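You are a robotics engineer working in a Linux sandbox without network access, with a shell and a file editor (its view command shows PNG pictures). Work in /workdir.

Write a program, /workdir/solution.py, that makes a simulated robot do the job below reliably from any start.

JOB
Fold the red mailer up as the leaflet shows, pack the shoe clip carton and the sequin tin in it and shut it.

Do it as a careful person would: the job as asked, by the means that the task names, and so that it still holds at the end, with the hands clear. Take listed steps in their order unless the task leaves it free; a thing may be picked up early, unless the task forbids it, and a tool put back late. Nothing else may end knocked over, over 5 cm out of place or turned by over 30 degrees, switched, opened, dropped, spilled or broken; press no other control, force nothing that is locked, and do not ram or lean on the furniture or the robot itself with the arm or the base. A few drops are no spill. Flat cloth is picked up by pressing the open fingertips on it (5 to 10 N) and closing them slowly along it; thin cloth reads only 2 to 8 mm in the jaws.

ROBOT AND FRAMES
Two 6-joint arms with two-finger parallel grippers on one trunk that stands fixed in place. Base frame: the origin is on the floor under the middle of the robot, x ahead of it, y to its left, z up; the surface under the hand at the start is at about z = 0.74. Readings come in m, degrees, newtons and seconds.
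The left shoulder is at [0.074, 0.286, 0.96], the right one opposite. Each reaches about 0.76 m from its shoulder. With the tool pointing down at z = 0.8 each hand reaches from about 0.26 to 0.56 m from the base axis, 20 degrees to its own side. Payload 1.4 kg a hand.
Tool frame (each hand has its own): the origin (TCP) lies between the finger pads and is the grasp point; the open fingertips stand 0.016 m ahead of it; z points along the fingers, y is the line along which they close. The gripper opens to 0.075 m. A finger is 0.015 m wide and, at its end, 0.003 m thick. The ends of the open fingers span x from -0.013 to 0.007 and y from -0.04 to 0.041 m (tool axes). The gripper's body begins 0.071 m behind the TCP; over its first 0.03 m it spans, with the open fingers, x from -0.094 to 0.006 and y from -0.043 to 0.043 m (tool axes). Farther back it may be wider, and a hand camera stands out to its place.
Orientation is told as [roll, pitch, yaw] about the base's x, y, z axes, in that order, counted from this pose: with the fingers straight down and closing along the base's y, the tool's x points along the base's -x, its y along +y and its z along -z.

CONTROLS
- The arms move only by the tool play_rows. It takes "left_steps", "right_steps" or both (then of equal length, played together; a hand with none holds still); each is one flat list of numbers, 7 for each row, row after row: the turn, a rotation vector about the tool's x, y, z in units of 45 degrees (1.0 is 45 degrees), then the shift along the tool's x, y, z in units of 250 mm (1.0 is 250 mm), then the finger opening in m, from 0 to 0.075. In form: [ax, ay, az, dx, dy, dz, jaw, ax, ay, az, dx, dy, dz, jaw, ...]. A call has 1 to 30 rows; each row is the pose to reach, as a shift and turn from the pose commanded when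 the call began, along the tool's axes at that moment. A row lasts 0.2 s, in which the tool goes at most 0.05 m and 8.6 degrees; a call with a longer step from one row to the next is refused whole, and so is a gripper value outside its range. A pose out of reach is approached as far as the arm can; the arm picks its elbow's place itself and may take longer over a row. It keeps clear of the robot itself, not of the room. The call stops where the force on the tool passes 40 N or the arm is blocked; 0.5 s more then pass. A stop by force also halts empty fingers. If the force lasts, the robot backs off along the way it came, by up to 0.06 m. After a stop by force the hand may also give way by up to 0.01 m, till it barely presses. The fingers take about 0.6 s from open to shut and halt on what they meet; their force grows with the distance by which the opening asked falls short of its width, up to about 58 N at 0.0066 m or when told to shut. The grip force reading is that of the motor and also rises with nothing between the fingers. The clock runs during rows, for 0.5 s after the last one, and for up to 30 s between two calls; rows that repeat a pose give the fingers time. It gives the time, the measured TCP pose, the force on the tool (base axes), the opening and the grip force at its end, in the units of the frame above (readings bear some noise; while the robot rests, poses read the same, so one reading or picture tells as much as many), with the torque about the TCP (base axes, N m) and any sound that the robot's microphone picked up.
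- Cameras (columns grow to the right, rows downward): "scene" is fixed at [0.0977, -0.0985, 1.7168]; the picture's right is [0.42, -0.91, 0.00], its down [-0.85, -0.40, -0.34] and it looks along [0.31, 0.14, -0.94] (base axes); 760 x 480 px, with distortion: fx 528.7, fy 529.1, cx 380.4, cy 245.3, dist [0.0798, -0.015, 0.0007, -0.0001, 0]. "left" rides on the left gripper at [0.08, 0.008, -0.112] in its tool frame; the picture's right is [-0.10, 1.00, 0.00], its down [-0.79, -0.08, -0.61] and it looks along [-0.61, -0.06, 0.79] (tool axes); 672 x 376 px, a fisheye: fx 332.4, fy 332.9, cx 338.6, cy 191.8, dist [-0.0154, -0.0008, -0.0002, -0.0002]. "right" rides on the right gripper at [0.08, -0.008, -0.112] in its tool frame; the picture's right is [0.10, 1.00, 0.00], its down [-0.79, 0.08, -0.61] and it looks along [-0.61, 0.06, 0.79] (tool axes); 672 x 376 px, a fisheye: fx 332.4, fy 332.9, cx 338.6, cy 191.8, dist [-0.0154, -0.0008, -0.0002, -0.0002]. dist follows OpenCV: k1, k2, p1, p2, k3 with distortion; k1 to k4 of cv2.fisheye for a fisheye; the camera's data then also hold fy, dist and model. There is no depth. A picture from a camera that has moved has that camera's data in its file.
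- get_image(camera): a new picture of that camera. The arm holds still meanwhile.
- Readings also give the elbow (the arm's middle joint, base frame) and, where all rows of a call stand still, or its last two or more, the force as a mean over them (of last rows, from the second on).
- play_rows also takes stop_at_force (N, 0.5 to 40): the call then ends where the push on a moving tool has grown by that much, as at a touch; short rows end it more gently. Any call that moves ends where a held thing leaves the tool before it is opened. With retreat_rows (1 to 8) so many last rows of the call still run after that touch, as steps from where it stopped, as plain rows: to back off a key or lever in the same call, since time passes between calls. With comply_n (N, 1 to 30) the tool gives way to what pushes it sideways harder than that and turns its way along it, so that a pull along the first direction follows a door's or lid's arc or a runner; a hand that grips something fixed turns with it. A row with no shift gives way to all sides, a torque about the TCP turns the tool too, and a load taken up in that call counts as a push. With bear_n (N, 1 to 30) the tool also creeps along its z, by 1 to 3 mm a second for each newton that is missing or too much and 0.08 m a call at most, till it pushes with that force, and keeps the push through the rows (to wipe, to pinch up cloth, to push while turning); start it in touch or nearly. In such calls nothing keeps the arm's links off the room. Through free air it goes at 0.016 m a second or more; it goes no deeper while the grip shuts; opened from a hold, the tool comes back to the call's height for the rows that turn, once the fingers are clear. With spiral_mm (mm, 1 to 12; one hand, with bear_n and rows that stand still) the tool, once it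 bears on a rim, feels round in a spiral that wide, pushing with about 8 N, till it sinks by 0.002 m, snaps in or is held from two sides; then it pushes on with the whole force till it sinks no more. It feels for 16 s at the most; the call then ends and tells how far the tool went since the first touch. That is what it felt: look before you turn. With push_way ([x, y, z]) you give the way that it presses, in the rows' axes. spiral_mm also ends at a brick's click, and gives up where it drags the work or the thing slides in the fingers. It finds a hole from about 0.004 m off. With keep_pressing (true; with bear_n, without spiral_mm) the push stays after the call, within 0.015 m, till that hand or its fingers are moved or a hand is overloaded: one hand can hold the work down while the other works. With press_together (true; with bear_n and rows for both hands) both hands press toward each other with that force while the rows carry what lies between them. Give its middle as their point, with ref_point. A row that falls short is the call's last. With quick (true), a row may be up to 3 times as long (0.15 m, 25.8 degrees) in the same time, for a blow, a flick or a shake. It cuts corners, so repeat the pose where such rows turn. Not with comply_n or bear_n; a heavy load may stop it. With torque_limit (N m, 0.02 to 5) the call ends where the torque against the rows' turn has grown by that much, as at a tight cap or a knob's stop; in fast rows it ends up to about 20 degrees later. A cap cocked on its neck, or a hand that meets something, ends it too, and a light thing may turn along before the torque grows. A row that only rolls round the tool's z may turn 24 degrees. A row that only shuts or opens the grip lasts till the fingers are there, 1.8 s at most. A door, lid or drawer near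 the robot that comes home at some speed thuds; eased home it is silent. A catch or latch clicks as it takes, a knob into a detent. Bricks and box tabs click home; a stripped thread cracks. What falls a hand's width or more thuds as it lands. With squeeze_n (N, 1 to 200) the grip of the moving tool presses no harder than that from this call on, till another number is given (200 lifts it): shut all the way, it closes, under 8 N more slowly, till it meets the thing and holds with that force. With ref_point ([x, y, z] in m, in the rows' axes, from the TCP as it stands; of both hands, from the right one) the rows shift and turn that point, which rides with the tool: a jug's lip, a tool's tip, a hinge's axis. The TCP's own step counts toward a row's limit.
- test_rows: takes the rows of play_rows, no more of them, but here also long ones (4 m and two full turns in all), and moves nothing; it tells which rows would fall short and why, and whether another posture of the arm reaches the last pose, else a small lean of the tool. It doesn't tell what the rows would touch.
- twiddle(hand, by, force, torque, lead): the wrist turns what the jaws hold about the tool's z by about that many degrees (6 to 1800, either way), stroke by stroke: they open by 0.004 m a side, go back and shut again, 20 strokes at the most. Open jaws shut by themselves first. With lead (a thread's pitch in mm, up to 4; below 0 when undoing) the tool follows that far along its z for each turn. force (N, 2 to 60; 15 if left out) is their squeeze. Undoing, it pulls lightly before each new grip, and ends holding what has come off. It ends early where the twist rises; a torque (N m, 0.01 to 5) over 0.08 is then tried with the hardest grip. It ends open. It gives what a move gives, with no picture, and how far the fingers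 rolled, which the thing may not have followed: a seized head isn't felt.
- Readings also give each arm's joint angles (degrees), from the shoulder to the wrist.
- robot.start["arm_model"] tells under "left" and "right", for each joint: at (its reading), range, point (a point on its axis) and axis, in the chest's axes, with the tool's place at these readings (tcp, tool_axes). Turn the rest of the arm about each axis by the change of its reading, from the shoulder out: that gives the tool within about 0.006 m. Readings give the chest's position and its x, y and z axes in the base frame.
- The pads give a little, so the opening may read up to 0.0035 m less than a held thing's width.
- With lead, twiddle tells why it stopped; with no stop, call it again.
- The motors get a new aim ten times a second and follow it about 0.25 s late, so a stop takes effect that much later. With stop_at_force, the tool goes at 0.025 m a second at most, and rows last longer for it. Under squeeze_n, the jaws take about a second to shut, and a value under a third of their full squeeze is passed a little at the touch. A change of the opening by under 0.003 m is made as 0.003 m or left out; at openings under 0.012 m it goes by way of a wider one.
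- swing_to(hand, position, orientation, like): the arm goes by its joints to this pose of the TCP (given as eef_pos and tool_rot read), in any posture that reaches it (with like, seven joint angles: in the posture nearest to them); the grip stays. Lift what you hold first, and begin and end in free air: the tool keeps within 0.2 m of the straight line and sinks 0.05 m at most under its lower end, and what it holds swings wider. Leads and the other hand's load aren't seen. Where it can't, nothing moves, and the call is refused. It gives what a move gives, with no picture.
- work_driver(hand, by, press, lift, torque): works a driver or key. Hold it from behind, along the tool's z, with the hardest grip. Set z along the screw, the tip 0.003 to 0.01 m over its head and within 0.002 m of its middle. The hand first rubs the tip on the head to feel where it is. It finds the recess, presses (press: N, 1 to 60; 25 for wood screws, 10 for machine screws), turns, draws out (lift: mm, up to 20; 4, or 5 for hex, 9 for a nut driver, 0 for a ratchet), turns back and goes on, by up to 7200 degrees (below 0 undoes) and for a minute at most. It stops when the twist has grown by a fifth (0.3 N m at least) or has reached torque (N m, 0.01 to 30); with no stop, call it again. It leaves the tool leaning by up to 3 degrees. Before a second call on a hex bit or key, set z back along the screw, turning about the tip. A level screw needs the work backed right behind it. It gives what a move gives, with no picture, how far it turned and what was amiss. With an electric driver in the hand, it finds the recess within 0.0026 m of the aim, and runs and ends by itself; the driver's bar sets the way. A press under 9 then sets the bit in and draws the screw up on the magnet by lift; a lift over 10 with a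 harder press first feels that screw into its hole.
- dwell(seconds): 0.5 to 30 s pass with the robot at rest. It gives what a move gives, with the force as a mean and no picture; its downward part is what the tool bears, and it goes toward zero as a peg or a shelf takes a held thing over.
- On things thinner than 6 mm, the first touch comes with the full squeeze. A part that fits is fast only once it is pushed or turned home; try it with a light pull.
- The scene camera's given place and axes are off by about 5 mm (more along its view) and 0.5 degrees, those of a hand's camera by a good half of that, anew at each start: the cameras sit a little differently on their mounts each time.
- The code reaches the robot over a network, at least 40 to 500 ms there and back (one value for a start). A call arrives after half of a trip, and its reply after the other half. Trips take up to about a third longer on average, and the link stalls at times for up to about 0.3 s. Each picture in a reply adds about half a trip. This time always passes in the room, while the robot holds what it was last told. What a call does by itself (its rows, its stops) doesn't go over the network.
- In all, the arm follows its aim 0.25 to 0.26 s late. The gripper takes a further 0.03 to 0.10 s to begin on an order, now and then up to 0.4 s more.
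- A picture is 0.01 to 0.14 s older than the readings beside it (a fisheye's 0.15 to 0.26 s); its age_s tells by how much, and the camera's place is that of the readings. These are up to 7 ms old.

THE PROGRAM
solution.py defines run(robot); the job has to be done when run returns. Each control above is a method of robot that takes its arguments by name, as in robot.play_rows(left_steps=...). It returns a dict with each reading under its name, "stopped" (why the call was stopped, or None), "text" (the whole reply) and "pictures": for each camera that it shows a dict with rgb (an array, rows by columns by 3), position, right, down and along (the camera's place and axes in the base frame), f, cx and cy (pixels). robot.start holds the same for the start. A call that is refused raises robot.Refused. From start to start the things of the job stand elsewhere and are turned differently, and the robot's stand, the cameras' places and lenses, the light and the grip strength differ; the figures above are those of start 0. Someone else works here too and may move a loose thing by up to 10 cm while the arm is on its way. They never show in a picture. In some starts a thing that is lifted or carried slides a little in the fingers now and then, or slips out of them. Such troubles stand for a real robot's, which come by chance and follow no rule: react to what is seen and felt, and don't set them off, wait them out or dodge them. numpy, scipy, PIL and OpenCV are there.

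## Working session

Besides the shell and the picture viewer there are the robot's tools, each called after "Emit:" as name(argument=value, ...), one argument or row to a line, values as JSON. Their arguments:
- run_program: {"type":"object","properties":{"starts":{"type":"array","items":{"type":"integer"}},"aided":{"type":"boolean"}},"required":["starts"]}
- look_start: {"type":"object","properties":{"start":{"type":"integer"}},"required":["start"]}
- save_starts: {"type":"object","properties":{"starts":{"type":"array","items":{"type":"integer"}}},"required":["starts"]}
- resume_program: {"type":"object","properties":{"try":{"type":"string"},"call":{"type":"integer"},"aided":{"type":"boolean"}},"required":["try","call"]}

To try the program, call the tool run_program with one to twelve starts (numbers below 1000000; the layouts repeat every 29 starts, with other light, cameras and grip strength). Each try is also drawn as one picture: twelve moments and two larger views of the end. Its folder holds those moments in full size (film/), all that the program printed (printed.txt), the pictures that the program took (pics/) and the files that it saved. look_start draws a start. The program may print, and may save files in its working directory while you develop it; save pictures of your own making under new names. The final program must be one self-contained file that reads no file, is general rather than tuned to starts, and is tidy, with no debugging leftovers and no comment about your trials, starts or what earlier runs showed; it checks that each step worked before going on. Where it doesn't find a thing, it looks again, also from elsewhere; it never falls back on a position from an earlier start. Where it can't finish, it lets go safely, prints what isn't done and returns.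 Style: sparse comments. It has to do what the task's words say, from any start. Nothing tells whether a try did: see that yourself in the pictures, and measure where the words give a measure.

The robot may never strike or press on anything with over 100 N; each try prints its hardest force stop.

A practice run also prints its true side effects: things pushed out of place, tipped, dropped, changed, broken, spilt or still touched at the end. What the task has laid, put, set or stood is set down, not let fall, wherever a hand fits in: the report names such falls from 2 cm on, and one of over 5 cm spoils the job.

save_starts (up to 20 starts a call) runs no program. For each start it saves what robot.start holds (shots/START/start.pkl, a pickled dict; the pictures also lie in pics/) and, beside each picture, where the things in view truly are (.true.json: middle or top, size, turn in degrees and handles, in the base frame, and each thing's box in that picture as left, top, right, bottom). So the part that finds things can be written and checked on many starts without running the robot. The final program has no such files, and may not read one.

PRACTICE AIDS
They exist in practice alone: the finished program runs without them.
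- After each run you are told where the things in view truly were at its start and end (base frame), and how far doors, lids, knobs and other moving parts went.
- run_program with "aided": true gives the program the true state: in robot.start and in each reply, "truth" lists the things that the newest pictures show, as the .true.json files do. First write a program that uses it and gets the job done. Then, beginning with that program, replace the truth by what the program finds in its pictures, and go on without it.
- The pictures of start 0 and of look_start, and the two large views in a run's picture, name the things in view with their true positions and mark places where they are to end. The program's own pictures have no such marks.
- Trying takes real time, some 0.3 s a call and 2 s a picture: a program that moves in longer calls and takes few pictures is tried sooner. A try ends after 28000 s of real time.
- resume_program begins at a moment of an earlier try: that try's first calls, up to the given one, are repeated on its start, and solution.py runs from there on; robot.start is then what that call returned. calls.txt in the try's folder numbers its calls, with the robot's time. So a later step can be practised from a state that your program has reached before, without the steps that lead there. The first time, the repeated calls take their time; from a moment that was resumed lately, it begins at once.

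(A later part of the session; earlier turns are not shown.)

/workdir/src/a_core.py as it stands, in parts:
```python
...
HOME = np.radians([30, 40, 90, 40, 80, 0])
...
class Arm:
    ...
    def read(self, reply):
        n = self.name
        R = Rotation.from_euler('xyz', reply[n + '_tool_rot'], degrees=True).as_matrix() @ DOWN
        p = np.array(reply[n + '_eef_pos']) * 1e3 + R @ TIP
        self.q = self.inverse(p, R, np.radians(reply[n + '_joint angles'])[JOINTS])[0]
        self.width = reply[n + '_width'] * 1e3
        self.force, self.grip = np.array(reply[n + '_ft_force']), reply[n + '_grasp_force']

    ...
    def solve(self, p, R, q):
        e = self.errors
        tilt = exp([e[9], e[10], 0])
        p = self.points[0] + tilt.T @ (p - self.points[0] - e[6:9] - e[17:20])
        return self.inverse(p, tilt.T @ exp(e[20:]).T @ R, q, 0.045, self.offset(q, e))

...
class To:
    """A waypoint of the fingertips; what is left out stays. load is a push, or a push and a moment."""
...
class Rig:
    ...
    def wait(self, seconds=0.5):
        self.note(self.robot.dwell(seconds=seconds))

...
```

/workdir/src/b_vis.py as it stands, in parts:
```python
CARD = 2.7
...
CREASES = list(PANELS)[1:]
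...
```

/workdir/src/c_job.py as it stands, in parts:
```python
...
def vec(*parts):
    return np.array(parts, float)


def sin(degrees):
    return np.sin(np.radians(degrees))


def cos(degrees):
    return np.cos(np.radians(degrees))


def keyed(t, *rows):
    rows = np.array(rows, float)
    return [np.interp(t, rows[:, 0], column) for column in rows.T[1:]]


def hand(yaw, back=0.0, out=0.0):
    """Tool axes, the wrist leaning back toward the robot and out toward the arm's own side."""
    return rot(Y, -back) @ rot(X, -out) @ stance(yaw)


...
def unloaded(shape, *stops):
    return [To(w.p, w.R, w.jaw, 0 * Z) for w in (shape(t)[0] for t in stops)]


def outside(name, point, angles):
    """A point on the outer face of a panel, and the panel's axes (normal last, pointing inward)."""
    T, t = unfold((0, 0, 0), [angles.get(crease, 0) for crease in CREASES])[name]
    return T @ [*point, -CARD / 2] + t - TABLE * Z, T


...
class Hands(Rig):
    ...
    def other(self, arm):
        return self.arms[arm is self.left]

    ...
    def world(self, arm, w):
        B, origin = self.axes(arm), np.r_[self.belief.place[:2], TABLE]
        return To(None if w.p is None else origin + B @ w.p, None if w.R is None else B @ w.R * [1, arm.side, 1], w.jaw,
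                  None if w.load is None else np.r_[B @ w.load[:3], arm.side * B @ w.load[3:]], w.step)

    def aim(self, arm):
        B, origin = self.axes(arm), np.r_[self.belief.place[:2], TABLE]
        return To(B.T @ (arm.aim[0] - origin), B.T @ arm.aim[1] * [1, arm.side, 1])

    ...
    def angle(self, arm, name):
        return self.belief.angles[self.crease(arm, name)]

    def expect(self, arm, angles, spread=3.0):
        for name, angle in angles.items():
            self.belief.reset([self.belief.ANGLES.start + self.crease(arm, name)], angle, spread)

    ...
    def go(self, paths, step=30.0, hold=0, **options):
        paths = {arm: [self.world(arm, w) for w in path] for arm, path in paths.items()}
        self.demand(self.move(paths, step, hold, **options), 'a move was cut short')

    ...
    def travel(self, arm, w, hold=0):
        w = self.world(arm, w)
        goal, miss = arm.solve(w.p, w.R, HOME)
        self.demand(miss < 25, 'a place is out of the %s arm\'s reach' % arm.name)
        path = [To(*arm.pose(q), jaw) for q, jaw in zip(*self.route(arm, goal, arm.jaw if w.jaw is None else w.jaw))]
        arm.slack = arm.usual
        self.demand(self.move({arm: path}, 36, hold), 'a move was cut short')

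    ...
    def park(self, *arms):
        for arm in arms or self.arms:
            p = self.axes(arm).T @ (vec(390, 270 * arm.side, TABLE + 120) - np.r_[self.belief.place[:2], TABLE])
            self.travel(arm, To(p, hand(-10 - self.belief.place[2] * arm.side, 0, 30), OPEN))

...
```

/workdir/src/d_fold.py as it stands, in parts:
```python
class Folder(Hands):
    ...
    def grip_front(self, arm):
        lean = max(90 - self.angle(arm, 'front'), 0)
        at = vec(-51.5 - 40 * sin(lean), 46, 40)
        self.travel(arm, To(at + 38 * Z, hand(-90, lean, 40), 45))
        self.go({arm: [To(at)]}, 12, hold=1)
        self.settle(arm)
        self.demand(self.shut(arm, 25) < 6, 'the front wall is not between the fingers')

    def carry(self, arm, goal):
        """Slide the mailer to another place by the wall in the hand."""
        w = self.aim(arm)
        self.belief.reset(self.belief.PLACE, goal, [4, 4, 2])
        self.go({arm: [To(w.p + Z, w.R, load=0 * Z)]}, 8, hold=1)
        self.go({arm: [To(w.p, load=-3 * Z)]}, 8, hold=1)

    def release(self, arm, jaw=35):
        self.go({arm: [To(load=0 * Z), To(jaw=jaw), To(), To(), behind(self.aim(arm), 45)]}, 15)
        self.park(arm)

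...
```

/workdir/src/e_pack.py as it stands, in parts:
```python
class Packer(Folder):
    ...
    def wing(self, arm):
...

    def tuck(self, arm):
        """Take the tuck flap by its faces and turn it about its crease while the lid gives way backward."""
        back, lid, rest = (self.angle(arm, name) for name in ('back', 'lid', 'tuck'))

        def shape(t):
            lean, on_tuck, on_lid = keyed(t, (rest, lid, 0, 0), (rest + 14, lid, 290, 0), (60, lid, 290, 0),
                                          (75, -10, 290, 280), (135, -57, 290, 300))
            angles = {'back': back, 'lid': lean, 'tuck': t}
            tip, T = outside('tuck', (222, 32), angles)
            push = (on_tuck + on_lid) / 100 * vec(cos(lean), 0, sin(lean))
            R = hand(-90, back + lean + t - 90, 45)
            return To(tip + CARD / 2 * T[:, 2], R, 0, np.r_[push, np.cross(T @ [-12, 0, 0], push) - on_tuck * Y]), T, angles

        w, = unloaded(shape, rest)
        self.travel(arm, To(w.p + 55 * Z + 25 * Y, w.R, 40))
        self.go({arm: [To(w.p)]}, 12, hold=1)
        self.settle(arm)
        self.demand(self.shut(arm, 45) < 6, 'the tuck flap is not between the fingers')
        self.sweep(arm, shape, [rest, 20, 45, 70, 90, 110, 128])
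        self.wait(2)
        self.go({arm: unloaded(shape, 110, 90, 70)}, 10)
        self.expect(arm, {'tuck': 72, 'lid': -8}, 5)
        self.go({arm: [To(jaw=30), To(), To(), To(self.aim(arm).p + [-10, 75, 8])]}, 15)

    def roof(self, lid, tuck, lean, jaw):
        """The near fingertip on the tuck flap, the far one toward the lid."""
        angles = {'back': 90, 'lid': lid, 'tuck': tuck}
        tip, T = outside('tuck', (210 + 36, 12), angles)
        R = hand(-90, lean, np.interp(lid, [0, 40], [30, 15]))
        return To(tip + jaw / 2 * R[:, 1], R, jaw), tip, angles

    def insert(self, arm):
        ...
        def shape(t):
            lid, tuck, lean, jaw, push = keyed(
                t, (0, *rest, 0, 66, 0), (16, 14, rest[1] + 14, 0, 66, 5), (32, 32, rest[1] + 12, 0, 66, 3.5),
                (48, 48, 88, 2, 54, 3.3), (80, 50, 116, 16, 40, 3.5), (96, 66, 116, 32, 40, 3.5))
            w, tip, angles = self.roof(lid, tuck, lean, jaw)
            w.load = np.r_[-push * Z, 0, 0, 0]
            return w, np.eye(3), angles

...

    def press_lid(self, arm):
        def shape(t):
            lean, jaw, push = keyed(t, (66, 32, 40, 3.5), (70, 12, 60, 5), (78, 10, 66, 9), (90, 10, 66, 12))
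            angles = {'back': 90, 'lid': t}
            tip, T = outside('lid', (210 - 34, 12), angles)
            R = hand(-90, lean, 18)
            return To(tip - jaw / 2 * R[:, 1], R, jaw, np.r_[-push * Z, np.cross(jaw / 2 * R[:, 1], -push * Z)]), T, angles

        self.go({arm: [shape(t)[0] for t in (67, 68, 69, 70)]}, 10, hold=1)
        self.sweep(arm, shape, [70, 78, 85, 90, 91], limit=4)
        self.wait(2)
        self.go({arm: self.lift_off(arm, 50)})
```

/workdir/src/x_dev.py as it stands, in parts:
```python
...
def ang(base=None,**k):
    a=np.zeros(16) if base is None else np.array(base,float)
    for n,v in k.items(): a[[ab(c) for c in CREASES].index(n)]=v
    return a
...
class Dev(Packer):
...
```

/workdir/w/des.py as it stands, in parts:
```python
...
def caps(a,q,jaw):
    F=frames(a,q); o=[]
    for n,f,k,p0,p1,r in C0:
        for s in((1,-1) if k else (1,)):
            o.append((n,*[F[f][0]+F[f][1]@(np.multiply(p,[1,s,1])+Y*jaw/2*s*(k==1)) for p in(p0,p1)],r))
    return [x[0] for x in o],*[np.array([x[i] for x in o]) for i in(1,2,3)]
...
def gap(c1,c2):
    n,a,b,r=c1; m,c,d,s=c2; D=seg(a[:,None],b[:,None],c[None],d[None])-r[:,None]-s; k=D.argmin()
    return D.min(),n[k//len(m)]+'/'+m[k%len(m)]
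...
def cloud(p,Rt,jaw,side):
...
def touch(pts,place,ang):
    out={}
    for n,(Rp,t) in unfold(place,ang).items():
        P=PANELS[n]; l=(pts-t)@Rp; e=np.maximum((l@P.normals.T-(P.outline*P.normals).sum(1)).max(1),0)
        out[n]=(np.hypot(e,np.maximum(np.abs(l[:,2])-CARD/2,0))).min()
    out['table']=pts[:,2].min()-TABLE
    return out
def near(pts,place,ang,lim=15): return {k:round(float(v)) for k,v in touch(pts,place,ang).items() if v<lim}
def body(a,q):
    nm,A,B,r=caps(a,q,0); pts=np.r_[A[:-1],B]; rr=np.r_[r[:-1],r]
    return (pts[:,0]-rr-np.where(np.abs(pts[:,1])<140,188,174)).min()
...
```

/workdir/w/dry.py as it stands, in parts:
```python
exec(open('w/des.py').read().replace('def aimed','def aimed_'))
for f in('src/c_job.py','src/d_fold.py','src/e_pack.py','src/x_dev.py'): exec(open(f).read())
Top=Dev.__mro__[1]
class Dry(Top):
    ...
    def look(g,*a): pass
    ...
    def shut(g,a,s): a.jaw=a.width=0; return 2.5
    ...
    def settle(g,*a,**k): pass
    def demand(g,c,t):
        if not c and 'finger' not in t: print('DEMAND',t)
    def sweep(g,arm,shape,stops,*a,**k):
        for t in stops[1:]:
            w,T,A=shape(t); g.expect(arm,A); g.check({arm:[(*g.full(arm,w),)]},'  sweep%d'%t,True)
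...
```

```bash
cd /workdir; python - <<'E'
s=open('src/e_pack.py').read()
s=s.replace("(210 + 36, 12)","(210 + 43, 12)")
a=s.index("                t, (0, *rest, 0, 66, 0)"); b=s.index("            w, tip, angles = self.roof(lid, tuck, lean, jaw)")
s=s[:a]+"""                t, (0, *rest, 0, 70, 0), (16, 14, rest[1] + 22, 0, 70, 4.5), (32, 32, rest[1] + 15, 0, 70, 3.4),
                (48, 48, 86, 1, 65, 3.6), (80, 50, 116, 18, 48, 4), (96, 66, 116, 32, 48, 4))
"""+s[b:]
s=s.replace("(66, 32, 40, 3.5), (70, 12, 60, 5), (78, 10, 66, 9), (90, 10, 66, 12)","(66, 32, 48, 4), (68, 16, 50, 5), (70, 8, 72, 6), (78, 8, 72, 10), (90, 8, 72, 13)").replace("(210 - 34, 12)","(210 - 43, 12)")
open('src/e_pack.py','w').write(s)
E
cat > w/e47.py <<'E'
def run(robot):
    g=Dev(robot); L,R=g.arms
    g.release(R); g.look(L); g.grip_front(R); g.carry(R,(425,0,0)); g.go({R:[To(load=-10*Z)]}); g.look(L)
    g.tuck(L); g.park(L); g.look(L); g.wing(L); g.park(L); g.release(R); g.look(L)
    g.grip_front(L); g.carry(L,(425,0,0)); g.go({L:[To(load=-10*Z)]}); g.look(R); g.wing(R); g.park(R); g.release(L); g.look(R,L)
    g.quiet=False
    g.insert(L); g.press_lid(L); g.wait(5); g.park(L); g.look(R,L,None)
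E
./mk w/e47.py 066 412
```

```text
(no output)
```

Emit:
resume_program(
  try="runs/066_start9",
  call=412,
  aided=true,
)

```text
start 9: the program crashed; ended at 1110 s after 82 calls; force stops 0; side effects: mailer lid is still touched; mailer flap is still touched; picture: runs/070_start9/film.png
truly, at the start (base frame, m): red mailer middle [0.381, 0.036, 0.741], turned -85.0 degrees; shoe clip carton middle [0.395, -0.337, 0.748], turned -159.0 degrees; red mailer inside top [0.385, 0.037, 0.743], turned -85.0 degrees; sequin tin middle [0.462, 0.338, 0.748], turned -87.0 degrees; red mailer right front ear middle [0.311, -0.078, 0.741], turned to -0.0 degrees (shut 90.0, open 0.0); red mailer right outer wall middle [0.391, -0.081, 0.741], turned to -0.0 degrees (shut 90.0, open 0.0); red mailer right wall top middle [0.394, -0.114, 0.741], turned to -0.0 degrees (shut 90.0, open 0.0); red mailer front wall middle [0.301, 0.029, 0.741], turned to 0.0 degrees (shut 90.0, open 0.0); red mailer right inner wall middle [0.397, -0.146, 0.741], turned to -0.0 degrees (shut 90.0, open 0.0); red mailer right back ear middle [0.47, -0.064, 0.741], turned to 0.0 degrees (shut 90.0, open 0.0); red mailer left front ear middle [0.293, 0.137, 0.741], turned to -0.0 degrees (shut 90.0, open 0.0); red mailer left outer wall middle [0.371, 0.154, 0.741], turned to -0.0 degrees (shut 90.0, open 0.0); red mailer left wall top middle [0.368, 0.187, 0.741], turned to -0.0 degrees (shut 90.0, open 0.0); red mailer left inner wall middle [0.365, 0.219, 0.741], turned to -0.0 degrees (shut 90.0, open 0.0); red mailer back wall middle [0.462, 0.043, 0.741], turned to -0.0 degrees (shut 90.0, open 0.0); red mailer left back ear middle [0.451, 0.15, 0.741], turned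 to 0.0 degrees (shut 90.0, open 0.0)
truly, at the end (base frame, m): red mailer middle [0.34, 0.001, 0.742], turned -79.0 degrees; shoe clip carton middle [0.351, 0.006, 0.752], turned -86.0 degrees; red mailer inside top [0.343, 0.001, 0.744], turned -79.0 degrees; sequin tin middle [0.346, 0.002, 0.769], turned -162.0 degrees; red mailer lid middle [0.366, 0.006, 0.846], turned to 25.3 degrees (shut 90.0, open 0.0); red mailer tuck flap middle [0.321, -0.003, 0.877], turned to 92.1 degrees (shut 90.0, open 0.0); red mailer back wall middle [0.389, 0.011, 0.772], turned to 91.3 degrees (shut 90.0, open 0.0); red mailer left wall top middle [0.322, 0.084, 0.802], turned to 80.6 degrees (shut 90.0, open 0.0); red mailer left lid wing middle [0.344, 0.102, 0.845], turned to 6.8 degrees (shut 90.0, open 0.0); red mailer left inner wall middle [0.323, 0.08, 0.774], turned to 98.6 degrees (shut 90.0, open 0.0); red mailer left outer wall middle [0.322, 0.087, 0.772], turned to 89.6 degrees (shut 90.0, open 0.0); red mailer front wall middle [0.289, -0.009, 0.771], turned to 90.3 degrees (shut 90.0, open 0.0); red mailer right wall top middle [0.355, -0.083, 0.801], turned to 95.5 degrees (shut 90.0, open 0.0); red mailer right lid wing middle [0.369, -0.086, 0.839], turned to 50.5 degrees (shut 90.0, open 0.0); red mailer right inner wall middle [0.355, -0.079, 0.772], turned to 83.7 degrees (shut 90.0, open 0.0); red mailer right outer wall middle [0.356, -0.086, 0.772], turned to 89.5 degrees (shut 90.0, open 0.0)
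truly, parts that move: red mailer right front ear turns from 90 (shut) to 0 (open) degrees: -0 at the start, -0 to -0 on the way, -0 at the end; red mailer right outer wall turns from 90 (shut) to 0 (open) degrees: -0 at the start, -0 to 90.2 on the way, 89.5 at the end; red mailer right wall top turns from 90 (shut) to 0 (open) degrees: -0 at the start, -0 to 95.8 on the way, 95.5 at the end; red mailer front wall turns from 90 (shut) to 0 (open) degrees: 0 at the start, 0 to 91.3 on the way, 90.3 at the end; red mailer right inner wall turns from 90 (shut) to 0 (open) degrees: -0 at the start, -0 to 98.8 on the way, 83.7 at the end; red mailer right back ear turns from 90 (shut) to 0 (open) degrees: 0 at the start, 0 to 0 on the way, 0 at the end; red mailer left front ear turns from 90 (shut) to 0 (open) degrees: -0 at the start, -0 to -0 on the way, -0 at the end; red mailer left outer wall turns from 90 (shut) to 0 (open) degrees: -0 at the start, -0 to 89.6 on the way, 89.6 at the end
.2] |  
#464 carry l[-52 46 41]e[0 0 1] w2.8 |  box[421 6 0 0] 
#467 look [110 129] off[ 2.7 -8.6  0.2] |  
#470 sweep r[29 113 109]e[-11 -2 -3] | lid11 rw31 
#471 sweep r[15 101 108]e[-4 -2 0] | rw51 box[420 5 -1 2] 
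#472 sweep r[9 81 109]e[12 6 6] | rw59 
#473 sweep r[15 61 111]e[22 14 11] | lid14 tu52 box[422 7 1 1] 
#474 sweep r[28 48 113]e[23 17 13] | tu55 rw91 box[427 12 5 2] 
#475 sweep r[40 42 113]e[25 23 18] | lid6 tu60 rw98 box[428 14 5 1] 
#476 sweep r[50 39 112]e[27 23 19] | lid-0 tu66 
#478 wing r[6 120 118]e[1 0 0] | lid3 tu57 rw55 box[421 12 0 0] 
#483 look [121 147][130 157] off[ 2.  -7.8  0.4] |  
#484 travel l[43 12 201]e[-3 -1 -9] |  
#485 sweep l[19 12 156]e[-7 6 -10] | tu73 
#486 sweep l[-8 12 135]e[4 1 -1] | lid7 tu72 box[407 9 3 0] 
#487 sweep l[-22 12 98]e[0 3 -7] | lid6 box[382 8 6 0] 
#488 sweep l[-19 12 94]e[-11 5 -5] | lid8 tu73 box[372 8 8 0] 
#489 sweep l[-14 12 90]e[-6 4 0] | tu79 box[370 7 7 0] 
#490 look [90 113] off[ 2.2 -8.5 -0.7] |  
#491 sweep l[-17 12 80]e[2 4 2] | lid24 tu74 rt92 ri87 rw54 box[340 1 11 0] 
#492 sweep l[-19 12 70]e[8 0 7] | lid26 tu90 lw7 rt96 ri84 
#493 look [71 99] off[ 1.7 -7.8  0.1] |  
#494 press_lid l[24 13 81]e[0 2 -2] w48.0 | tu92 rw51 stopped in row 1 (left hand): the held thing left the tool; the commanded pose is now the measured one
DEMAND a move was cut short 0, 0.0, 0.0], [0.0, 1.0, 0.0], [0.0, 0.0, 1.0]]
stopped in row 1 (left hand): the held thing left the tool; the commanded pose is now the measured one
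Traceback (most recent call last):
  File "solution.py", line 1315, in run
    g.insert(L); g.press_lid(L); g.wait(5); g.park(L); g.look(R,L,None)
                 ~~~~~~~~~~~^^^
  File "solution.py", line 1226, in press_lid
    self.go({arm: [shape(t)[0] for t in (67, 68, 69, 70)]}, 10, hold=1)
    ~~~~~~~^^^^^^^^^^^^^^^^^^^^^^^^^^^^^^^^^^^^^^^^^^^^^^^^^^^^^^^^^^^^
  File "solution.py", line 756, in go
    self.demand(self.move(paths, step, hold, **options), 'a move was cut short')
    ~~~~~~~~~~~^^^^^^^^^^^^^^^^^^^^^^^^^^^^^^^^^^^^^^^^^^^^^^^^^^^^^^^^^^^^^^^^^
  File "solution.py", line 1308, in demand
    if 'short' in t or getattr(g,'strict',False): raise Failed(t)
                                                  ^^^^^^^^^^^^^^^
<run_path>.Failed: a move was cut short
```

```bash
cd /workdir; head -42 runs/070_start9/printed.txt | cut -c1-170
```

```text
#413 release r[-53 62 72]e[-2 1 0] | fr90 ba89 lfe89 lbe89 lo90 lt80 li99 rfe89 rbe89 ro90 rt81 ri98 box[415 7 -1 0] 
#415 look [126 140] off[ 2.2 -5.7  0.4] |  
#422 carry r[-52 46 41]e[-3 0 -1] w2.8 |  box[421 5 -1 0] 
#425 look [121 131] off[ 2.1 -5.   0.5] |  
#430 shut l[57 32 172]e[1 0 1] w2.2 | tu-2 
#432 sweep l[52 32 171]e[3 3 1] w2.2 | tu19 
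#433 sweep l[48 32 169]e[2 2 0] w2.2 | tu44 
#434 sweep l[55 32 165]e[2 2 -1] w2.2 | ba88 lid-4 tu68 
#435 sweep l[79 32 157]e[1 2 1] w2.2 | ba85 lid-14 tu87 
#436 sweep l[103 32 142]e[1 1 2] w2.2 | lid-29 tu106 
#437 sweep l[120 32 124]e[2 0 1] w2.2 | lid-46 tu126 
#439 tuck l[55 32 165]e[0 1 -1] w2.2 | ba91 lid-8 tu70 
#440 tuck l[45 107 173]e[2 1 4] | lid-18 
#442 look [162 171] off[ 1.3 -4.3 -0.2] |  
#445 sweep l[53 116 113]e[-11 -3 -2] | lid-4 lw25 
#446 sweep l[35 102 118]e[2 -4 6] | lid8 lw21 
#447 sweep l[29 81 120]e[9 3 6] | lid13 tu55 lw17 
#448 sweep l[36 61 120]e[14 7 12] | tu57 lw10 box[423 5 -2 0] 
#449 sweep l[48 48 117]e[25 17 19] | lid6 box[427 1 -5 0] 
#450 sweep l[60 42 113]e[29 25 25] | lid-1 tu65 box[429 -1 -6 0] 
#451 sweep l[69 39 109]e[32 26 29] | lid-7 tu73 lw8 
#453 wing l[25 120 130]e[2 2 1] | lid2 lw9 box[424 2 -1 0] 
#454 travel l[-39 269 120]e[-2 1 -1] | tu57 
#457 look [161 180] off[ 1.4 -4.9 -0.2] |  
#464 carry l[-52 46 41]e[0 0 1] w2.8 |  box[421 6 0 0] 
#467 look [110 129] off[ 2.7 -8.6  0.2] |  
#470 sweep r[29 113 109]e[-11 -2 -3] | lid11 rw31 
#471 sweep r[15 101 108]e[-4 -2 0] | rw51 box[420 5 -1 2] 
#472 sweep r[9 81 109]e[12 6 6] | rw59 
#473 sweep r[15 61 111]e[22 14 11] | lid14 tu52 box[422 7 1 1] 
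#474 sweep r[28 48 113]e[23 17 13] | tu55 rw91 box[427 12 5 2] 
#475 sweep r[40 42 113]e[25 23 18] | lid6 tu60 rw98 box[428 14 5 1] 
#476 sweep r[50 39 112]e[27 23 19] | lid-0 tu66 
#478 wing r[6 120 118]e[1 0 0] | lid3 tu57 rw55 box[421 12 0 0] 
#483 look [121 147][130 157] off[ 2.  -7.8  0.4] |  
#484 travel l[43 12 201]e[-3 -1 -9] |  
#485 sweep l[19 12 156]e[-7 6 -10] | tu73 
#486 sweep l[-8 12 135]e[4 1 -1] | lid7 tu72 box[407 9 3 0] 
#487 sweep l[-22 12 98]e[0 3 -7] | lid6 box[382 8 6 0] 
#488 sweep l[-19 12 94]e[-11 5 -5] | lid8 tu73 box[372 8 8 0] 
#489 sweep l[-14 12 90]e[-6 4 0] | tu79 box[370 7 7 0] 
#490 look [90 113] off[ 2.2 -8.5 -0.7] |  
```

```bash
cd /workdir; cat > w/d23.py <<'E'
exec(open('w/dry.py').read())
import itertools
A=dict(fr=89,ba=89,lfe=89,lbe=89,rfe=89,rbe=89,lo=90,lt=90,li=90,ro=90,rt=90,ri=90)
res=[]
for x,hv,hout in (425,46,40),(425,42,50),(425,40,56):
  g=Dry((x,0,0),lw=100,rw=100,**A); w=g.world(R,To(vec(-51.5,hv,44),hand(-90,0,hout))); R.q=R.solve(w.p,w.R,HOME)[0]; cR=caps(R,R.q,0)
  print(hv,hout,near(cloud(w.p,w.R,0,-1),g.belief.place,g.belief.angles),body(R,R.q).round())
  for v0,lam,r0 in itertools.product((0,10,20,30),(20,28,36,44),(12,26)):
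    m=dict(gap=99,wing=99,body=99,J=99); q=HOME
    for lid,t in (0,0),(-3,30),(-14,65),(-30,95),(-46,122):
        a=ang(lw=100,rw=100,lid=lid,tu=t,**A); tip,T=outside('tuck',(210+r0,v0),dict(zip(CREASES,a))); w=g.world(L,To(tip+1.35*T[:,2],hand(-90,lid+t-1,lam)))
        q,ms=L.solve(w.p,w.R,q); tt=touch(cloud(w.p,w.R,3,1),g.belief.place,a)
        for k,v in dict(gap=gap(caps(L,q,3),cR)[0],wing=min(tt['left wing'],tt['right wing']),body=body(L,q),J=np.degrees(np.minimum(q-L.limits[:,0],L.limits[:,1]-q).min())-ms).items(): m[k]=min(m[k],v)
    res.append((min(m['gap']-10,m['wing'],m['body']),hv,hout,v0,lam,r0,{k:round(v) for k,v in m.items()}))
for r in sorted(res,key=lambda r:-r[0])[:12]: print(r[1:])
E
python w/d23.py
```

```text
46 40 {'front': 0, 'right front ear': 14, 'right outer': 15, 'right top': 10, 'right inner': 10, 'right wing': 14} 100.0
42 50 {'front': 0, 'right front ear': 10, 'right outer': 10, 'right top': 6, 'right inner': 6, 'right wing': 13} 93.0
40 56 {'front': 0, 'right front ear': 7, 'right outer': 7, 'right top': 2, 'right inner': 3, 'right wing': 14} 88.0
(40, 56, 10, 36, 26, {'gap': 27, 'wing': 16, 'body': 46, 'J': 13})
(40, 56, 0, 36, 12, {'gap': 23, 'wing': 15, 'body': 58, 'J': 15})
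(42, 50, 0, 44, 26, {'gap': 25, 'wing': 13, 'body': 54, 'J': 11})
(40, 56, 0, 44, 26, {'gap': 34, 'wing': 13, 'body': 54, 'J': 11})
(40, 56, 20, 28, 26, {'gap': 23, 'wing': 16, 'body': 41, 'J': 16})
(40, 56, 20, 28, 12, {'gap': 25, 'wing': 10, 'body': 53, 'J': 17})
(40, 56, 30, 20, 26, {'gap': 19, 'wing': 15, 'body': 39, 'J': 17})
(42, 50, 10, 36, 26, {'gap': 19, 'wing': 16, 'body': 46, 'J': 13})
(40, 56, 0, 36, 26, {'gap': 18, 'wing': 23, 'body': 46, 'J': 14})
(40, 56, 30, 20, 12, {'gap': 18, 'wing': 10, 'body': 50, 'J': 21})
(42, 50, 20, 36, 26, {'gap': 28, 'wing': 8, 'body': 45, 'J': 12})
(40, 56, 20, 36, 26, {'gap': 37, 'wing': 8, 'body': 45, 'J': 12})
```

```bash
cd /workdir; python - <<'E'
s=open('src/d_fold.py').read()
s=s.replace("""        at = vec(-51.5 - 40 * sin(lean), 46, 40)
        self.travel(arm, To(at + 38 * Z, hand(-90, lean, 40), 45))""","""        at = vec(-51.5 - 44 * sin(lean), 40, 44)
        self.travel(arm, To(at + 36 * Z, hand(-90, lean, 48), 45))""")
open('src/d_fold.py','w').write(s)
s=open('src/e_pack.py').read()
a=s.index('    def tuck('); b=s.index('    def roof(')
s=s[:a]+'''    def tuck(self, arm):
        """Take the tuck flap by its faces and turn it about its crease while the lid gives way backward."""
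        back, lid, rest = (self.angle(arm, name) for name in ('back', 'lid', 'tuck'))

        def shape(t):
            tuck, lean, on_tuck, on_lid = keyed(
                t, (0, rest, lid, 0, 0), (14, rest + 14, lid, 260, 0), (45, 45, -6, 270, 150), (70, 70, -16, 280, 250),
                (124, 124, -47, 280, 280), (160, 95, -22, 0, 0), (190, 70, 2, 0, -100), (210, 56, 20, -80, -250))
            angles = {'back': back, 'lid': lean, 'tuck': tuck}
            tip, T = outside('tuck', (234, 6), angles)
            push = (on_tuck + on_lid) / 100 * vec(cos(lean), 0, sin(lean))
            R = hand(-90, back + lean + tuck - 90, 38)
            return To(tip + CARD / 2 * T[:, 2], R, 0, np.r_[push, np.cross(T @ [-24, 0, 0], push) - on_tuck * Y]), T, angles

        w, = unloaded(shape, 0)
        self.travel(arm, To(w.p + 42 * Z + 20 * Y, w.R, 40))
        self.go({arm: [To(w.p)]}, 12, hold=1)
        self.settle(arm)
        self.demand(self.shut(arm, 45) < 6, 'the tuck flap is not between the fingers')
        self.sweep(arm, shape, [0, 20, 45, 70, 97, 124])
        self.wait(2)
        self.sweep(arm, shape, [124, 190, 210], limit=0)
        self.expect(arm, {'tuck': 66, 'lid': 6}, 5)
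        p = self.aim(arm).p
        self.go({arm: [To(jaw=30, load=0 * Z), To(), To(), To(p + [10, 25, 6]), To(p + [10, 100, 10])]}, 15)

'''+s[b:]
open('src/e_pack.py','w').write(s)
E
cat > w/d21.py <<'E'
exec(open('w/dry.py').read())
A=dict(fr=89,ba=89,lfe=89,lbe=89,rfe=89,rbe=89,lo=90,lt=90,li=90,ro=90,rt=90,ri=90)
for x in 435,:
  print(x); g=Dry((x,0,0),lw=100,rw=100,**A); g.grip_front(R); g.tuck(L); g.park(L)
E
python w/d21.py | sed 's/tip-[a-z0-9]*@\[[^]]*\]//g' | grep -v 'l tu0$'
```

```text
435
tuck:69 l ext39@[54 21 215]
  sweep97 l gap16rackA/rackC tu0
  sweep124 l J13(4) gap11rackA/slope tu0
  sweep190 l body-1 gap21rackA/rackA tu0
  sweep210 l J9(4) body-33 tu0
tuck:77 l J5(4)@[7 106 171] body-33@[-3 6 161] gap19slope/rackA@[-3 6 161]  tu7@[2 18 164]
  route park:173 l n25 t0.1 room -13..-13..100
```

```bash
cd /workdir; python - <<'E'
s=open('src/d_fold.py').read()
s=s.replace("""        at = vec(-51.5 - 44 * sin(lean), 40, 44)
        self.travel(arm, To(at + 36 * Z, hand(-90, lean, 48), 45))""","""        at = vec(-51.5 - 46 * sin(lean), 38, 46)
        self.travel(arm, To(at + 34 * Z, hand(-90, lean, 54), 45))""")
open('src/d_fold.py','w').write(s)
s=open('src/e_pack.py').read()
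s=s.replace("(190, 70, 2, 0, -100), (210, 56, 20, -80, -250))","(185, 72, -8, 0, 0), (200, 58, 6, -60, -150))").replace("[124, 190, 210]","[124, 185, 200]").replace("(234, 6)","(234, 9)").replace("{'tuck': 66, 'lid': 6}","{'tuck': 68, 'lid': -3}").replace("To(p + [10, 25, 6]), To(p + [10, 100, 10])","To(p + [5, 25, 10]), To(p + [10, 100, 14])")
open('src/e_pack.py','w').write(s)
E
python w/d21.py | sed 's/tip-[a-z0-9]*@\[[^]]*\]//g' | grep -v 'l tu0$'
cat > w/e47.py <<'E'
def run(robot):
    g=Dev(robot); L,R=g.arms
    g.park(R); g.release(L); g.look(R); g.grip_front(R); g.carry(R,(440,0,0)); g.go({R:[To(load=-10*Z)]}); g.look(L)
    g.tuck(L); g.park(L); g.release(R); g.look(R,L)
    g.quiet=False
    g.insert(L); g.press_lid(L); g.wait(5); g.park(L); g.look(R,L,None)
E
./mk w/e47.py 067 456
```

```text
435
grip_front:94 r rt7@[-52 38 46] ri8@[-52 38 46]
tuck:69 l ext40@[54 24 215]
  sweep124 l J13(4) gap22rackA/slope tu0
  sweep200 l body4 tu0
tuck:77 l body4@[22 9 170] tu8@[22 9 170]
```

Emit:
resume_program(
  try="runs/067_start9",
  call=456,
  aided=true,
)

```text
start 9: the program ran to its end; ended at 1179 s after 59 calls; force stops 0; side effects: none; picture: runs/071_start9/film.png
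truly, at the start (base frame, m): red mailer middle [0.381, 0.036, 0.741], turned -85.0 degrees; shoe clip carton middle [0.395, -0.337, 0.748], turned -159.0 degrees; red mailer inside top [0.385, 0.037, 0.743], turned -85.0 degrees; sequin tin middle [0.462, 0.338, 0.748], turned -87.0 degrees; red mailer right front ear middle [0.311, -0.078, 0.741], turned to -0.0 degrees (shut 90.0, open 0.0); red mailer right outer wall middle [0.391, -0.081, 0.741], turned to -0.0 degrees (shut 90.0, open 0.0); red mailer right wall top middle [0.394, -0.114, 0.741], turned to -0.0 degrees (shut 90.0, open 0.0); red mailer front wall middle [0.301, 0.029, 0.741], turned to 0.0 degrees (shut 90.0, open 0.0); red mailer right inner wall middle [0.397, -0.146, 0.741], turned to -0.0 degrees (shut 90.0, open 0.0); red mailer right back ear middle [0.47, -0.064, 0.741], turned to 0.0 degrees (shut 90.0, open 0.0); red mailer left front ear middle [0.293, 0.137, 0.741], turned to -0.0 degrees (shut 90.0, open 0.0); red mailer left outer wall middle [0.371, 0.154, 0.741], turned to -0.0 degrees (shut 90.0, open 0.0); red mailer left wall top middle [0.368, 0.187, 0.741], turned to -0.0 degrees (shut 90.0, open 0.0); red mailer left inner wall middle [0.365, 0.219, 0.741], turned to -0.0 degrees (shut 90.0, open 0.0); red mailer back wall middle [0.462, 0.043, 0.741], turned to -0.0 degrees (shut 90.0, open 0.0); red mailer left back ear middle [0.451, 0.15, 0.741], turned to 0.0 degrees (shut 90.0, open 0.0)
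truly, at the end (base frame, m): red mailer middle [0.303, 0.004, 0.741], turned -87.0 degrees; shoe clip carton middle [0.317, 0.008, 0.751], turned -95.0 degrees; red mailer inside top [0.307, 0.004, 0.743], turned -87.0 degrees; sequin tin middle [0.313, 0.005, 0.768], turned -171.0 degrees; red mailer right lid wing middle [0.328, -0.071, 0.846], turned to 92.2 degrees (shut 90.0, open 0.0); red mailer left lid wing middle [0.32, 0.078, 0.846], turned to 99.6 degrees (shut 90.0, open 0.0); red mailer right wall top middle [0.308, -0.081, 0.801], turned to 81.4 degrees (shut 90.0, open 0.0); red mailer left wall top middle [0.298, 0.089, 0.801], turned to 80.3 degrees (shut 90.0, open 0.0); red mailer right outer wall middle [0.308, -0.084, 0.771], turned to 89.6 degrees (shut 90.0, open 0.0); red mailer right inner wall middle [0.308, -0.077, 0.773], turned to 97.8 degrees (shut 90.0, open 0.0); red mailer left outer wall middle [0.298, 0.092, 0.771], turned to 89.6 degrees (shut 90.0, open 0.0); red mailer left inner wall middle [0.299, 0.085, 0.773], turned to 98.9 degrees (shut 90.0, open 0.0); red mailer right front ear middle [0.279, -0.083, 0.769], turned to 89.5 degrees (shut 90.0, open 0.0); red mailer left front ear middle [0.27, 0.087, 0.769], turned to 89.5 degrees (shut 90.0, open 0.0); red mailer lid middle [0.345, 0.006, 0.85], turned to 9.7 degrees (shut 90.0, open 0.0); red mailer tuck flap middle [0.311, 0.004, 0.905], turned to 65.8 degrees (shut 90.0, open 0.0)
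truly, parts that move: red mailer right front ear turns from 90 (shut) to 0 (open) degrees: -0 at the start, -0 to 89.5 on the way, 89.5 at the end; red mailer right outer wall turns from 90 (shut) to 0 (open) degrees: -0 at the start, -0 to 89.6 on the way, 89.6 at the end; red mailer right wall top turns from 90 (shut) to 0 (open) degrees: -0 at the start, -0 to 81.4 on the way, 81.4 at the end; red mailer front wall turns from 90 (shut) to 0 (open) degrees: 0 at the start, 0 to 91.3 on the way, 90.6 at the end; red mailer right inner wall turns from 90 (shut) to 0 (open) degrees: -0 at the start, -0 to 98.3 on the way, 97.8 at the end; red mailer right back ear turns from 90 (shut) to 0 (open) degrees: 0 at the start, 0 to 0 on the way, 0 at the end; red mailer left front ear turns from 90 (shut) to 0 (open) degrees: -0 at the start, -0 to 89.5 on the way, 89.5 at the end; red mailer left outer wall turns from 90 (shut) to 0 (open) degrees: -0 at the start, -0 to 89.6 on the way, 89.6 at the end
#457 travel r[-31 265 120]e[-3 -1 -2] | fr90 ba89 lfe89 lbe89 lo90 lt80 li99 lw100 rfe89 rbe89 ro90 rt81 ri98 rw92 box[427 7 2 0] 
#461 look [152 165] off[ 2.5 -8.9 -0.4] |  
#468 carry r[-52 38 47]e[-3 0 0] w2.8 |  box[435 8 0 0] 
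#471 look [165 175] off[ 1.8 -5.6  0.4] |  
#477 shut l[58 9 184]e[0 0 -1] w2.2 | tu-4 
#479 sweep l[51 9 183]e[1 4 -2] w2.2 | tu16 
#480 sweep l[49 9 178]e[2 4 -2] w2.2 | lid-2 tu41 
#481 sweep l[62 9 170]e[3 4 -1] w2.2 | ba86 lid-9 tu66 
#482 sweep l[84 9 155]e[3 2 0] w2.2 | lid-22 tu93 box[437 9 -1 0] 
#483 sweep l[103 9 133]e[3 1 6] w2.2 | ba83 lid-33 tu116 
#485 sweep l[46 9 169]e[1 1 -1] w2.2 | ba90 lid-7 tu70 
#486 sweep l[22 9 170]e[-2 0 -3] w2.2 | lid7 tu54 
#487 tuck l[32 109 184]e[1 2 0] | lid-1 tu57 
#492 look [137 153][170 181] off[ 1.8 -6.6 -0. ] |  
#493 travel l[53 12 204]e[-1 0 -5] |  
#494 sweep l[19 12 156]e[-5 8 -14] | lid2 tu66 box[435 10 0 0] 
#495 sweep l[-8 12 136]e[0 0 -4] |  box[413 7 0 0] 
#496 sweep l[-22 12 98]e[-1 4 -5] | tu68 box[396 7 3 0] 
#497 sweep l[-19 12 94]e[-8 4 -4] | lid7 tu73 box[390 7 2 0] 
#498 sweep l[-14 12 90]e[-6 3 -2] | lid10 tu80 
#499 look [90 101] off[ 1.9 -8.2 -0.6] |  
#500 sweep l[-17 12 80]e[-1 5 -1] | lid22 box[352 4 5 0] 
#501 sweep l[-19 12 70]e[-1 4 5] | lid29 tu83 
#502 look [68 85] off[ 2.7 -7.8 -0.7] |  
#503 press_lid l[-37 12 76]e[12 4 3] | lid12 tu88 box[315 4 3 0] 
#504 sweep l[-39 12 68]e[13 2 9] |  
#505 sweep l[-41 12 61]e[12 3 11] | lid14 
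#506 sweep l[-41 12 56]e[14 3 14] | lid16 box[315 4 3 2] 
#507 sweep l[-41 12 55]e[18 1 15] | lid21 box[315 4 3 5] 
#508 wait | lid26 box[316 3 3 9] 
#509 press_lid l[-41 12 105]e[7 1 4] | lid10 tu66 box[304 4 3 0] 
#510 wait |  
#512 travel l[57 270 120]e[-1 1 -2] |  
#515 look [138 163][100 124][150 175] off[ 1.9 -7.6  0.5] |
```

```bash
cd /workdir; python - <<'E'
s=open('src/e_pack.py').read()
a=s.index('    def roof('); b=s.index('    def press_lid(')
s=s[:a]+'''    def roof(self, reach, *rows):
        """The near fingertip on the tuck flap, the far one toward the lid."""
        def shape(t):
            lid, tuck, lean, jaw, ahead, down = keyed(t, *rows)
            angles = {'back': 91, 'lid': lid, 'tuck': tuck}
            tip, T = outside('tuck', (210 + reach, 12), angles)
            R = hand(-90, lean, np.interp(lid, [0, 40], [30, 15]))
            return To(tip + jaw / 2 * R[:, 1], R, jaw, vec(ahead, 0, -down)), np.eye(3), angles
        return shape

    def land(self, arm, shape):
        w, = unloaded(shape, 0)
        self.travel(arm, To(w.p + 30 * Z, w.R, w.jaw))
        self.go({arm: [To(w.p + 12 * Z)]}, 8)
        self.settle(arm, within=2)
        self.go({arm: [w]}, 6)

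    def lean_lid(self, arm):
        lid, tuck = self.angle(arm, 'lid'), self.angle(arm, 'tuck')
        shape = self.roof(28, (0, lid, tuck, 0, 70, 0, 0), (4, lid + 3, 76, 0, 70, -1.2, 4.5), (16, lid + 15, 78, 0, 70, -0.6, 4.3),
                          (36, 36, 75, 0, 70, 0.2, 3.8), (56, 56, 73, 0, 70, 0.9, 3.3))
        self.land(arm, shape)
        self.sweep(arm, shape, [0, 4, 16, 36, 56], limit=1.5)
        self.wait(2)
        self.go({arm: unloaded(shape, 46, 36, 28) + [To(shape(28)[0].p + 30 * Z)]}, 12)
        self.expect(arm, {'lid': 30, 'tuck': 66}, 5)

    def insert(self, arm):
        lid, tuck = self.angle(arm, 'lid'), self.angle(arm, 'tuck')
        shape = self.roof(41, (0, lid, tuck, 0, 70, 0, 0), (8, lid + 6, 74, 0, 70, 0.4, 1.6), (24, 50, 82, 1, 64, 0.6, 3.4),
                          (56, 52, 115, 19, 47, 0, 4), (72, 67, 115, 33, 47, 0, 4))
        self.land(arm, shape)
        self.sweep(arm, shape, [0, 8, 24, 40, 56], limit=1.5)
        self.look(self.other(arm))
        self.sweep(arm, shape, [56, 64, 72], limit=1.5)
        self.look(self.other(arm))

'''+s[b:]
s=s.replace("(210 - 43, 12)","(210 - 41, 12)").replace("(66, 32, 48, 4), (68, 16, 50, 5)","(66, 32, 47, 4), (68, 16, 50, 5)")
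open('src/e_pack.py','w').write(s)
E
cat > w/e47.py <<'E'
def run(robot):
    g=Dev(robot); L,R=g.arms
    g.quiet=False
    g.lean_lid(L); g.look(R); g.insert(L); g.press_lid(L); g.wait(5); g.park(L); g.look(R,L,None)
E
./mk w/e47.py 071 492
```

```text
(no output)
```

Emit:
resume_program(
  try="runs/071_start9",
  call=492,
  aided=true,
)

```text
start 9: the program crashed; ended at 1171 s after 25 calls; force stops 0; side effects: mailer lid is still touched; mailer flap is still touched; picture: runs/072_start9/film.png
truly, at the start (base frame, m): red mailer middle [0.381, 0.036, 0.741], turned -85.0 degrees; shoe clip carton middle [0.395, -0.337, 0.748], turned -159.0 degrees; red mailer inside top [0.385, 0.037, 0.743], turned -85.0 degrees; sequin tin middle [0.462, 0.338, 0.748], turned -87.0 degrees; red mailer right front ear middle [0.311, -0.078, 0.741], turned to -0.0 degrees (shut 90.0, open 0.0); red mailer right outer wall middle [0.391, -0.081, 0.741], turned to -0.0 degrees (shut 90.0, open 0.0); red mailer right wall top middle [0.394, -0.114, 0.741], turned to -0.0 degrees (shut 90.0, open 0.0); red mailer front wall middle [0.301, 0.029, 0.741], turned to 0.0 degrees (shut 90.0, open 0.0); red mailer right inner wall middle [0.397, -0.146, 0.741], turned to -0.0 degrees (shut 90.0, open 0.0); red mailer right back ear middle [0.47, -0.064, 0.741], turned to 0.0 degrees (shut 90.0, open 0.0); red mailer left front ear middle [0.293, 0.137, 0.741], turned to -0.0 degrees (shut 90.0, open 0.0); red mailer left outer wall middle [0.371, 0.154, 0.741], turned to -0.0 degrees (shut 90.0, open 0.0); red mailer left wall top middle [0.368, 0.187, 0.741], turned to -0.0 degrees (shut 90.0, open 0.0); red mailer left inner wall middle [0.365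, 0.219, 0.741], turned to -0.0 degrees (shut 90.0, open 0.0); red mailer back wall middle [0.462, 0.043, 0.741], turned to -0.0 degrees (shut 90.0, open 0.0); red mailer left back ear middle [0.451, 0.15, 0.741], turned to 0.0 degrees (shut 90.0, open 0.0)
truly, at the end (base frame, m): red mailer middle [0.3, -0.002, 0.741], turned -77.0 degrees; shoe clip carton middle [0.314, 0.004, 0.751], turned -85.0 degrees; red mailer inside top [0.304, -0.001, 0.743], turned -77.0 degrees; sequin tin middle [0.311, 0.002, 0.768], turned -161.0 degrees; red mailer lid middle [0.33, 0.005, 0.846], turned to 22.5 degrees (shut 90.0, open 0.0); red mailer left lid wing middle [0.294, 0.072, 0.838], turned to 99.6 degrees (shut 90.0, open 0.0); red mailer tuck flap middle [0.286, -0.005, 0.886], turned to 78.3 degrees (shut 90.0, open 0.0); red mailer left wall top middle [0.281, 0.081, 0.801], turned to 80.3 degrees (shut 90.0, open 0.0); red mailer back wall middle [0.35, 0.01, 0.771], turned to 91.3 degrees (shut 90.0, open 0.0); red mailer front wall middle [0.251, -0.014, 0.771], turned to 90.6 degrees (shut 90.0, open 0.0); red mailer left inner wall middle [0.282, 0.077, 0.773], turned to 98.9 degrees (shut 90.0, open 0.0); red mailer left outer wall middle [0.28, 0.084, 0.771], turned to 89.6 degrees (shut 90.0, open 0.0); red mailer right lid wing middle [0.328, -0.074, 0.838], turned to 92.2 degrees (shut 90.0, open 0.0); red mailer right wall top middle [0.32, -0.085, 0.801], turned to 81.4 degrees (shut 90.0, open 0.0); red mailer right inner wall middle [0.319, -0.081, 0.773], turned to 97.8 degrees (shut 90.0, open 0.0); red mailer right outer wall middle [0.321, -0.088, 0.771], turned to 89.6 degrees (shut 90.0, open 0.0)
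truly, parts that move: red mailer right front ear turns from 90 (shut) to 0 (open) degrees: -0 at the start, -0 to -0 on the way, -0 at the end; red mailer right outer wall turns from 90 (shut) to 0 (open) degrees: -0 at the start, -0 to 89.6 on the way, 89.6 at the end; red mailer right wall top turns from 90 (shut) to 0 (open) degrees: -0 at the start, -0 to 81.4 on the way, 81.4 at the end; red mailer front wall turns from 90 (shut) to 0 (open) degrees: 0 at the start, 0 to 91.3 on the way, 90.6 at the end; red mailer right inner wall turns from 90 (shut) to 0 (open) degrees: -0 at the start, -0 to 98.2 on the way, 97.8 at the end; red mailer right back ear turns from 90 (shut) to 0 (open) degrees: 0 at the start, 0 to 89.5 on the way, 89.5 at the end; red mailer left front ear turns from 90 (shut) to 0 (open) degrees: -0 at the start, -0 to 89.5 on the way, 89.5 at the end; red mailer left outer wall turns from 90 (shut) to 0 (open) degrees: -0 at the start, -0 to 89.6 on the way, 89.6 at the end
land l[63 12 176]e[-1 0 3] | tu66 
#496 sweep l[54 12 167]e[-18 3 -13] | lid14 tu86 
#497 sweep l[32 12 157]e[0 4 -3] |  
#498 sweep l[-1 12 131]e[9 1 -2] | lid7 tu67 box[435 9 0 0] 
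#499 sweep l[-21 12 97]e[10 1 -2] | lid5 tu65 box[412 9 2 0] 
#500 wait |  
#501 lean_lid l[11 12 173]e[0 1 1] | lid-0 tu62 box[409 9 3 0] 
#502 look [134 144] off[ 2.2 -8.7 -0.3] |  
#503 travel l[49 12 209]e[2 4 5] |  
#504 land l[50 12 192]e[-3 0 -2] |  
#505 settle l[50 12 192]e[1 -1 -1] |  
#506 land l[50 12 180]e[-1 0 3] | tu65 
#507 sweep l[35 12 168]e[0 0 -1] | lid8 tu77 
#508 sweep l[-26 12 96]e[8 4 -4] | lid5 tu67 box[374 7 8 0] 
#509 sweep l[-22 12 91]e[-7 4 -2] | lid10 tu70 box[360 6 8 0] 
#510 sweep l[-17 12 88]e[-5 3 2] | tu76 
#511 look [94 110] off[ 2.  -8.2 -0.4] |  
#512 sweep l[-20 12 79]e[8 1 4] | lid27 tu69 box[334 1 12 0] 
#513 sweep l[-22 12 69]e[5 -1 8] | lid34 
#514 look [71 88] off[ 2.8 -7.8  0.1] |  
#515 press_lid l[-39 12 76]e[12 3 1] | lid21 tu77 box[300 -2 13 0] 
#516 sweep l[-41 12 69]e[14 1 7] |  
#517 sweep l[-28 13 75]e[-3 2 -3] |  left hand out of reach, approached as far as the arm can: row 1 (row 1: the arm would meet the robot's body; short by 0.007 m and 
DEMAND a move was cut short he tool's z of: [10.0, -140.0]
chest position: [-0.0001, 0.0001, 0.9601]
chest axes: [[1.0, 0.0, 0.0003], [0.0, 1.0, -0.0001], [-0.0003, 0.0001, 1.0]]
Traceback (most recent call last):
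  File "solution.py", line 1326, in run
    g.lean_lid(L); g.look(R); g.insert(L); g.press_lid(L); g.wait(5); g.park(L); g.look(R,L,None)
                                           ~~~~~~~~~~~^^^
  File "solution.py", line 1241, in press_lid
    self.sweep(arm, shape, [70, 78, 85, 90, 91], limit=4)
    ~~~~~~~~~~^^^^^^^^^^^^^^^^^^^^^^^^^^^^^^^^^^^^^^^^^^^
  File "solution.py", line 846, in sweep
    self.go({arm: path}, step)
    ~~~~~~~^^^^^^^^^^^^^^^^^^^
  File "solution.py", line 756, in go
    self.demand(self.move(paths, step, hold, **options), 'a move was cut short')
    ~~~~~~~~~~~^^^^^^^^^^^^^^^^^^^^^^^^^^^^^^^^^^^^^^^^^^^^^^^^^^^^^^^^^^^^^^^^^
  File "solution.py", line 1322, in demand
    if 'short' in t or getattr(g,'strict',False): raise Failed(t)
                                                  ^^^^^^^^^^^^^^^
<run_path>.Failed: a move was cut short
```

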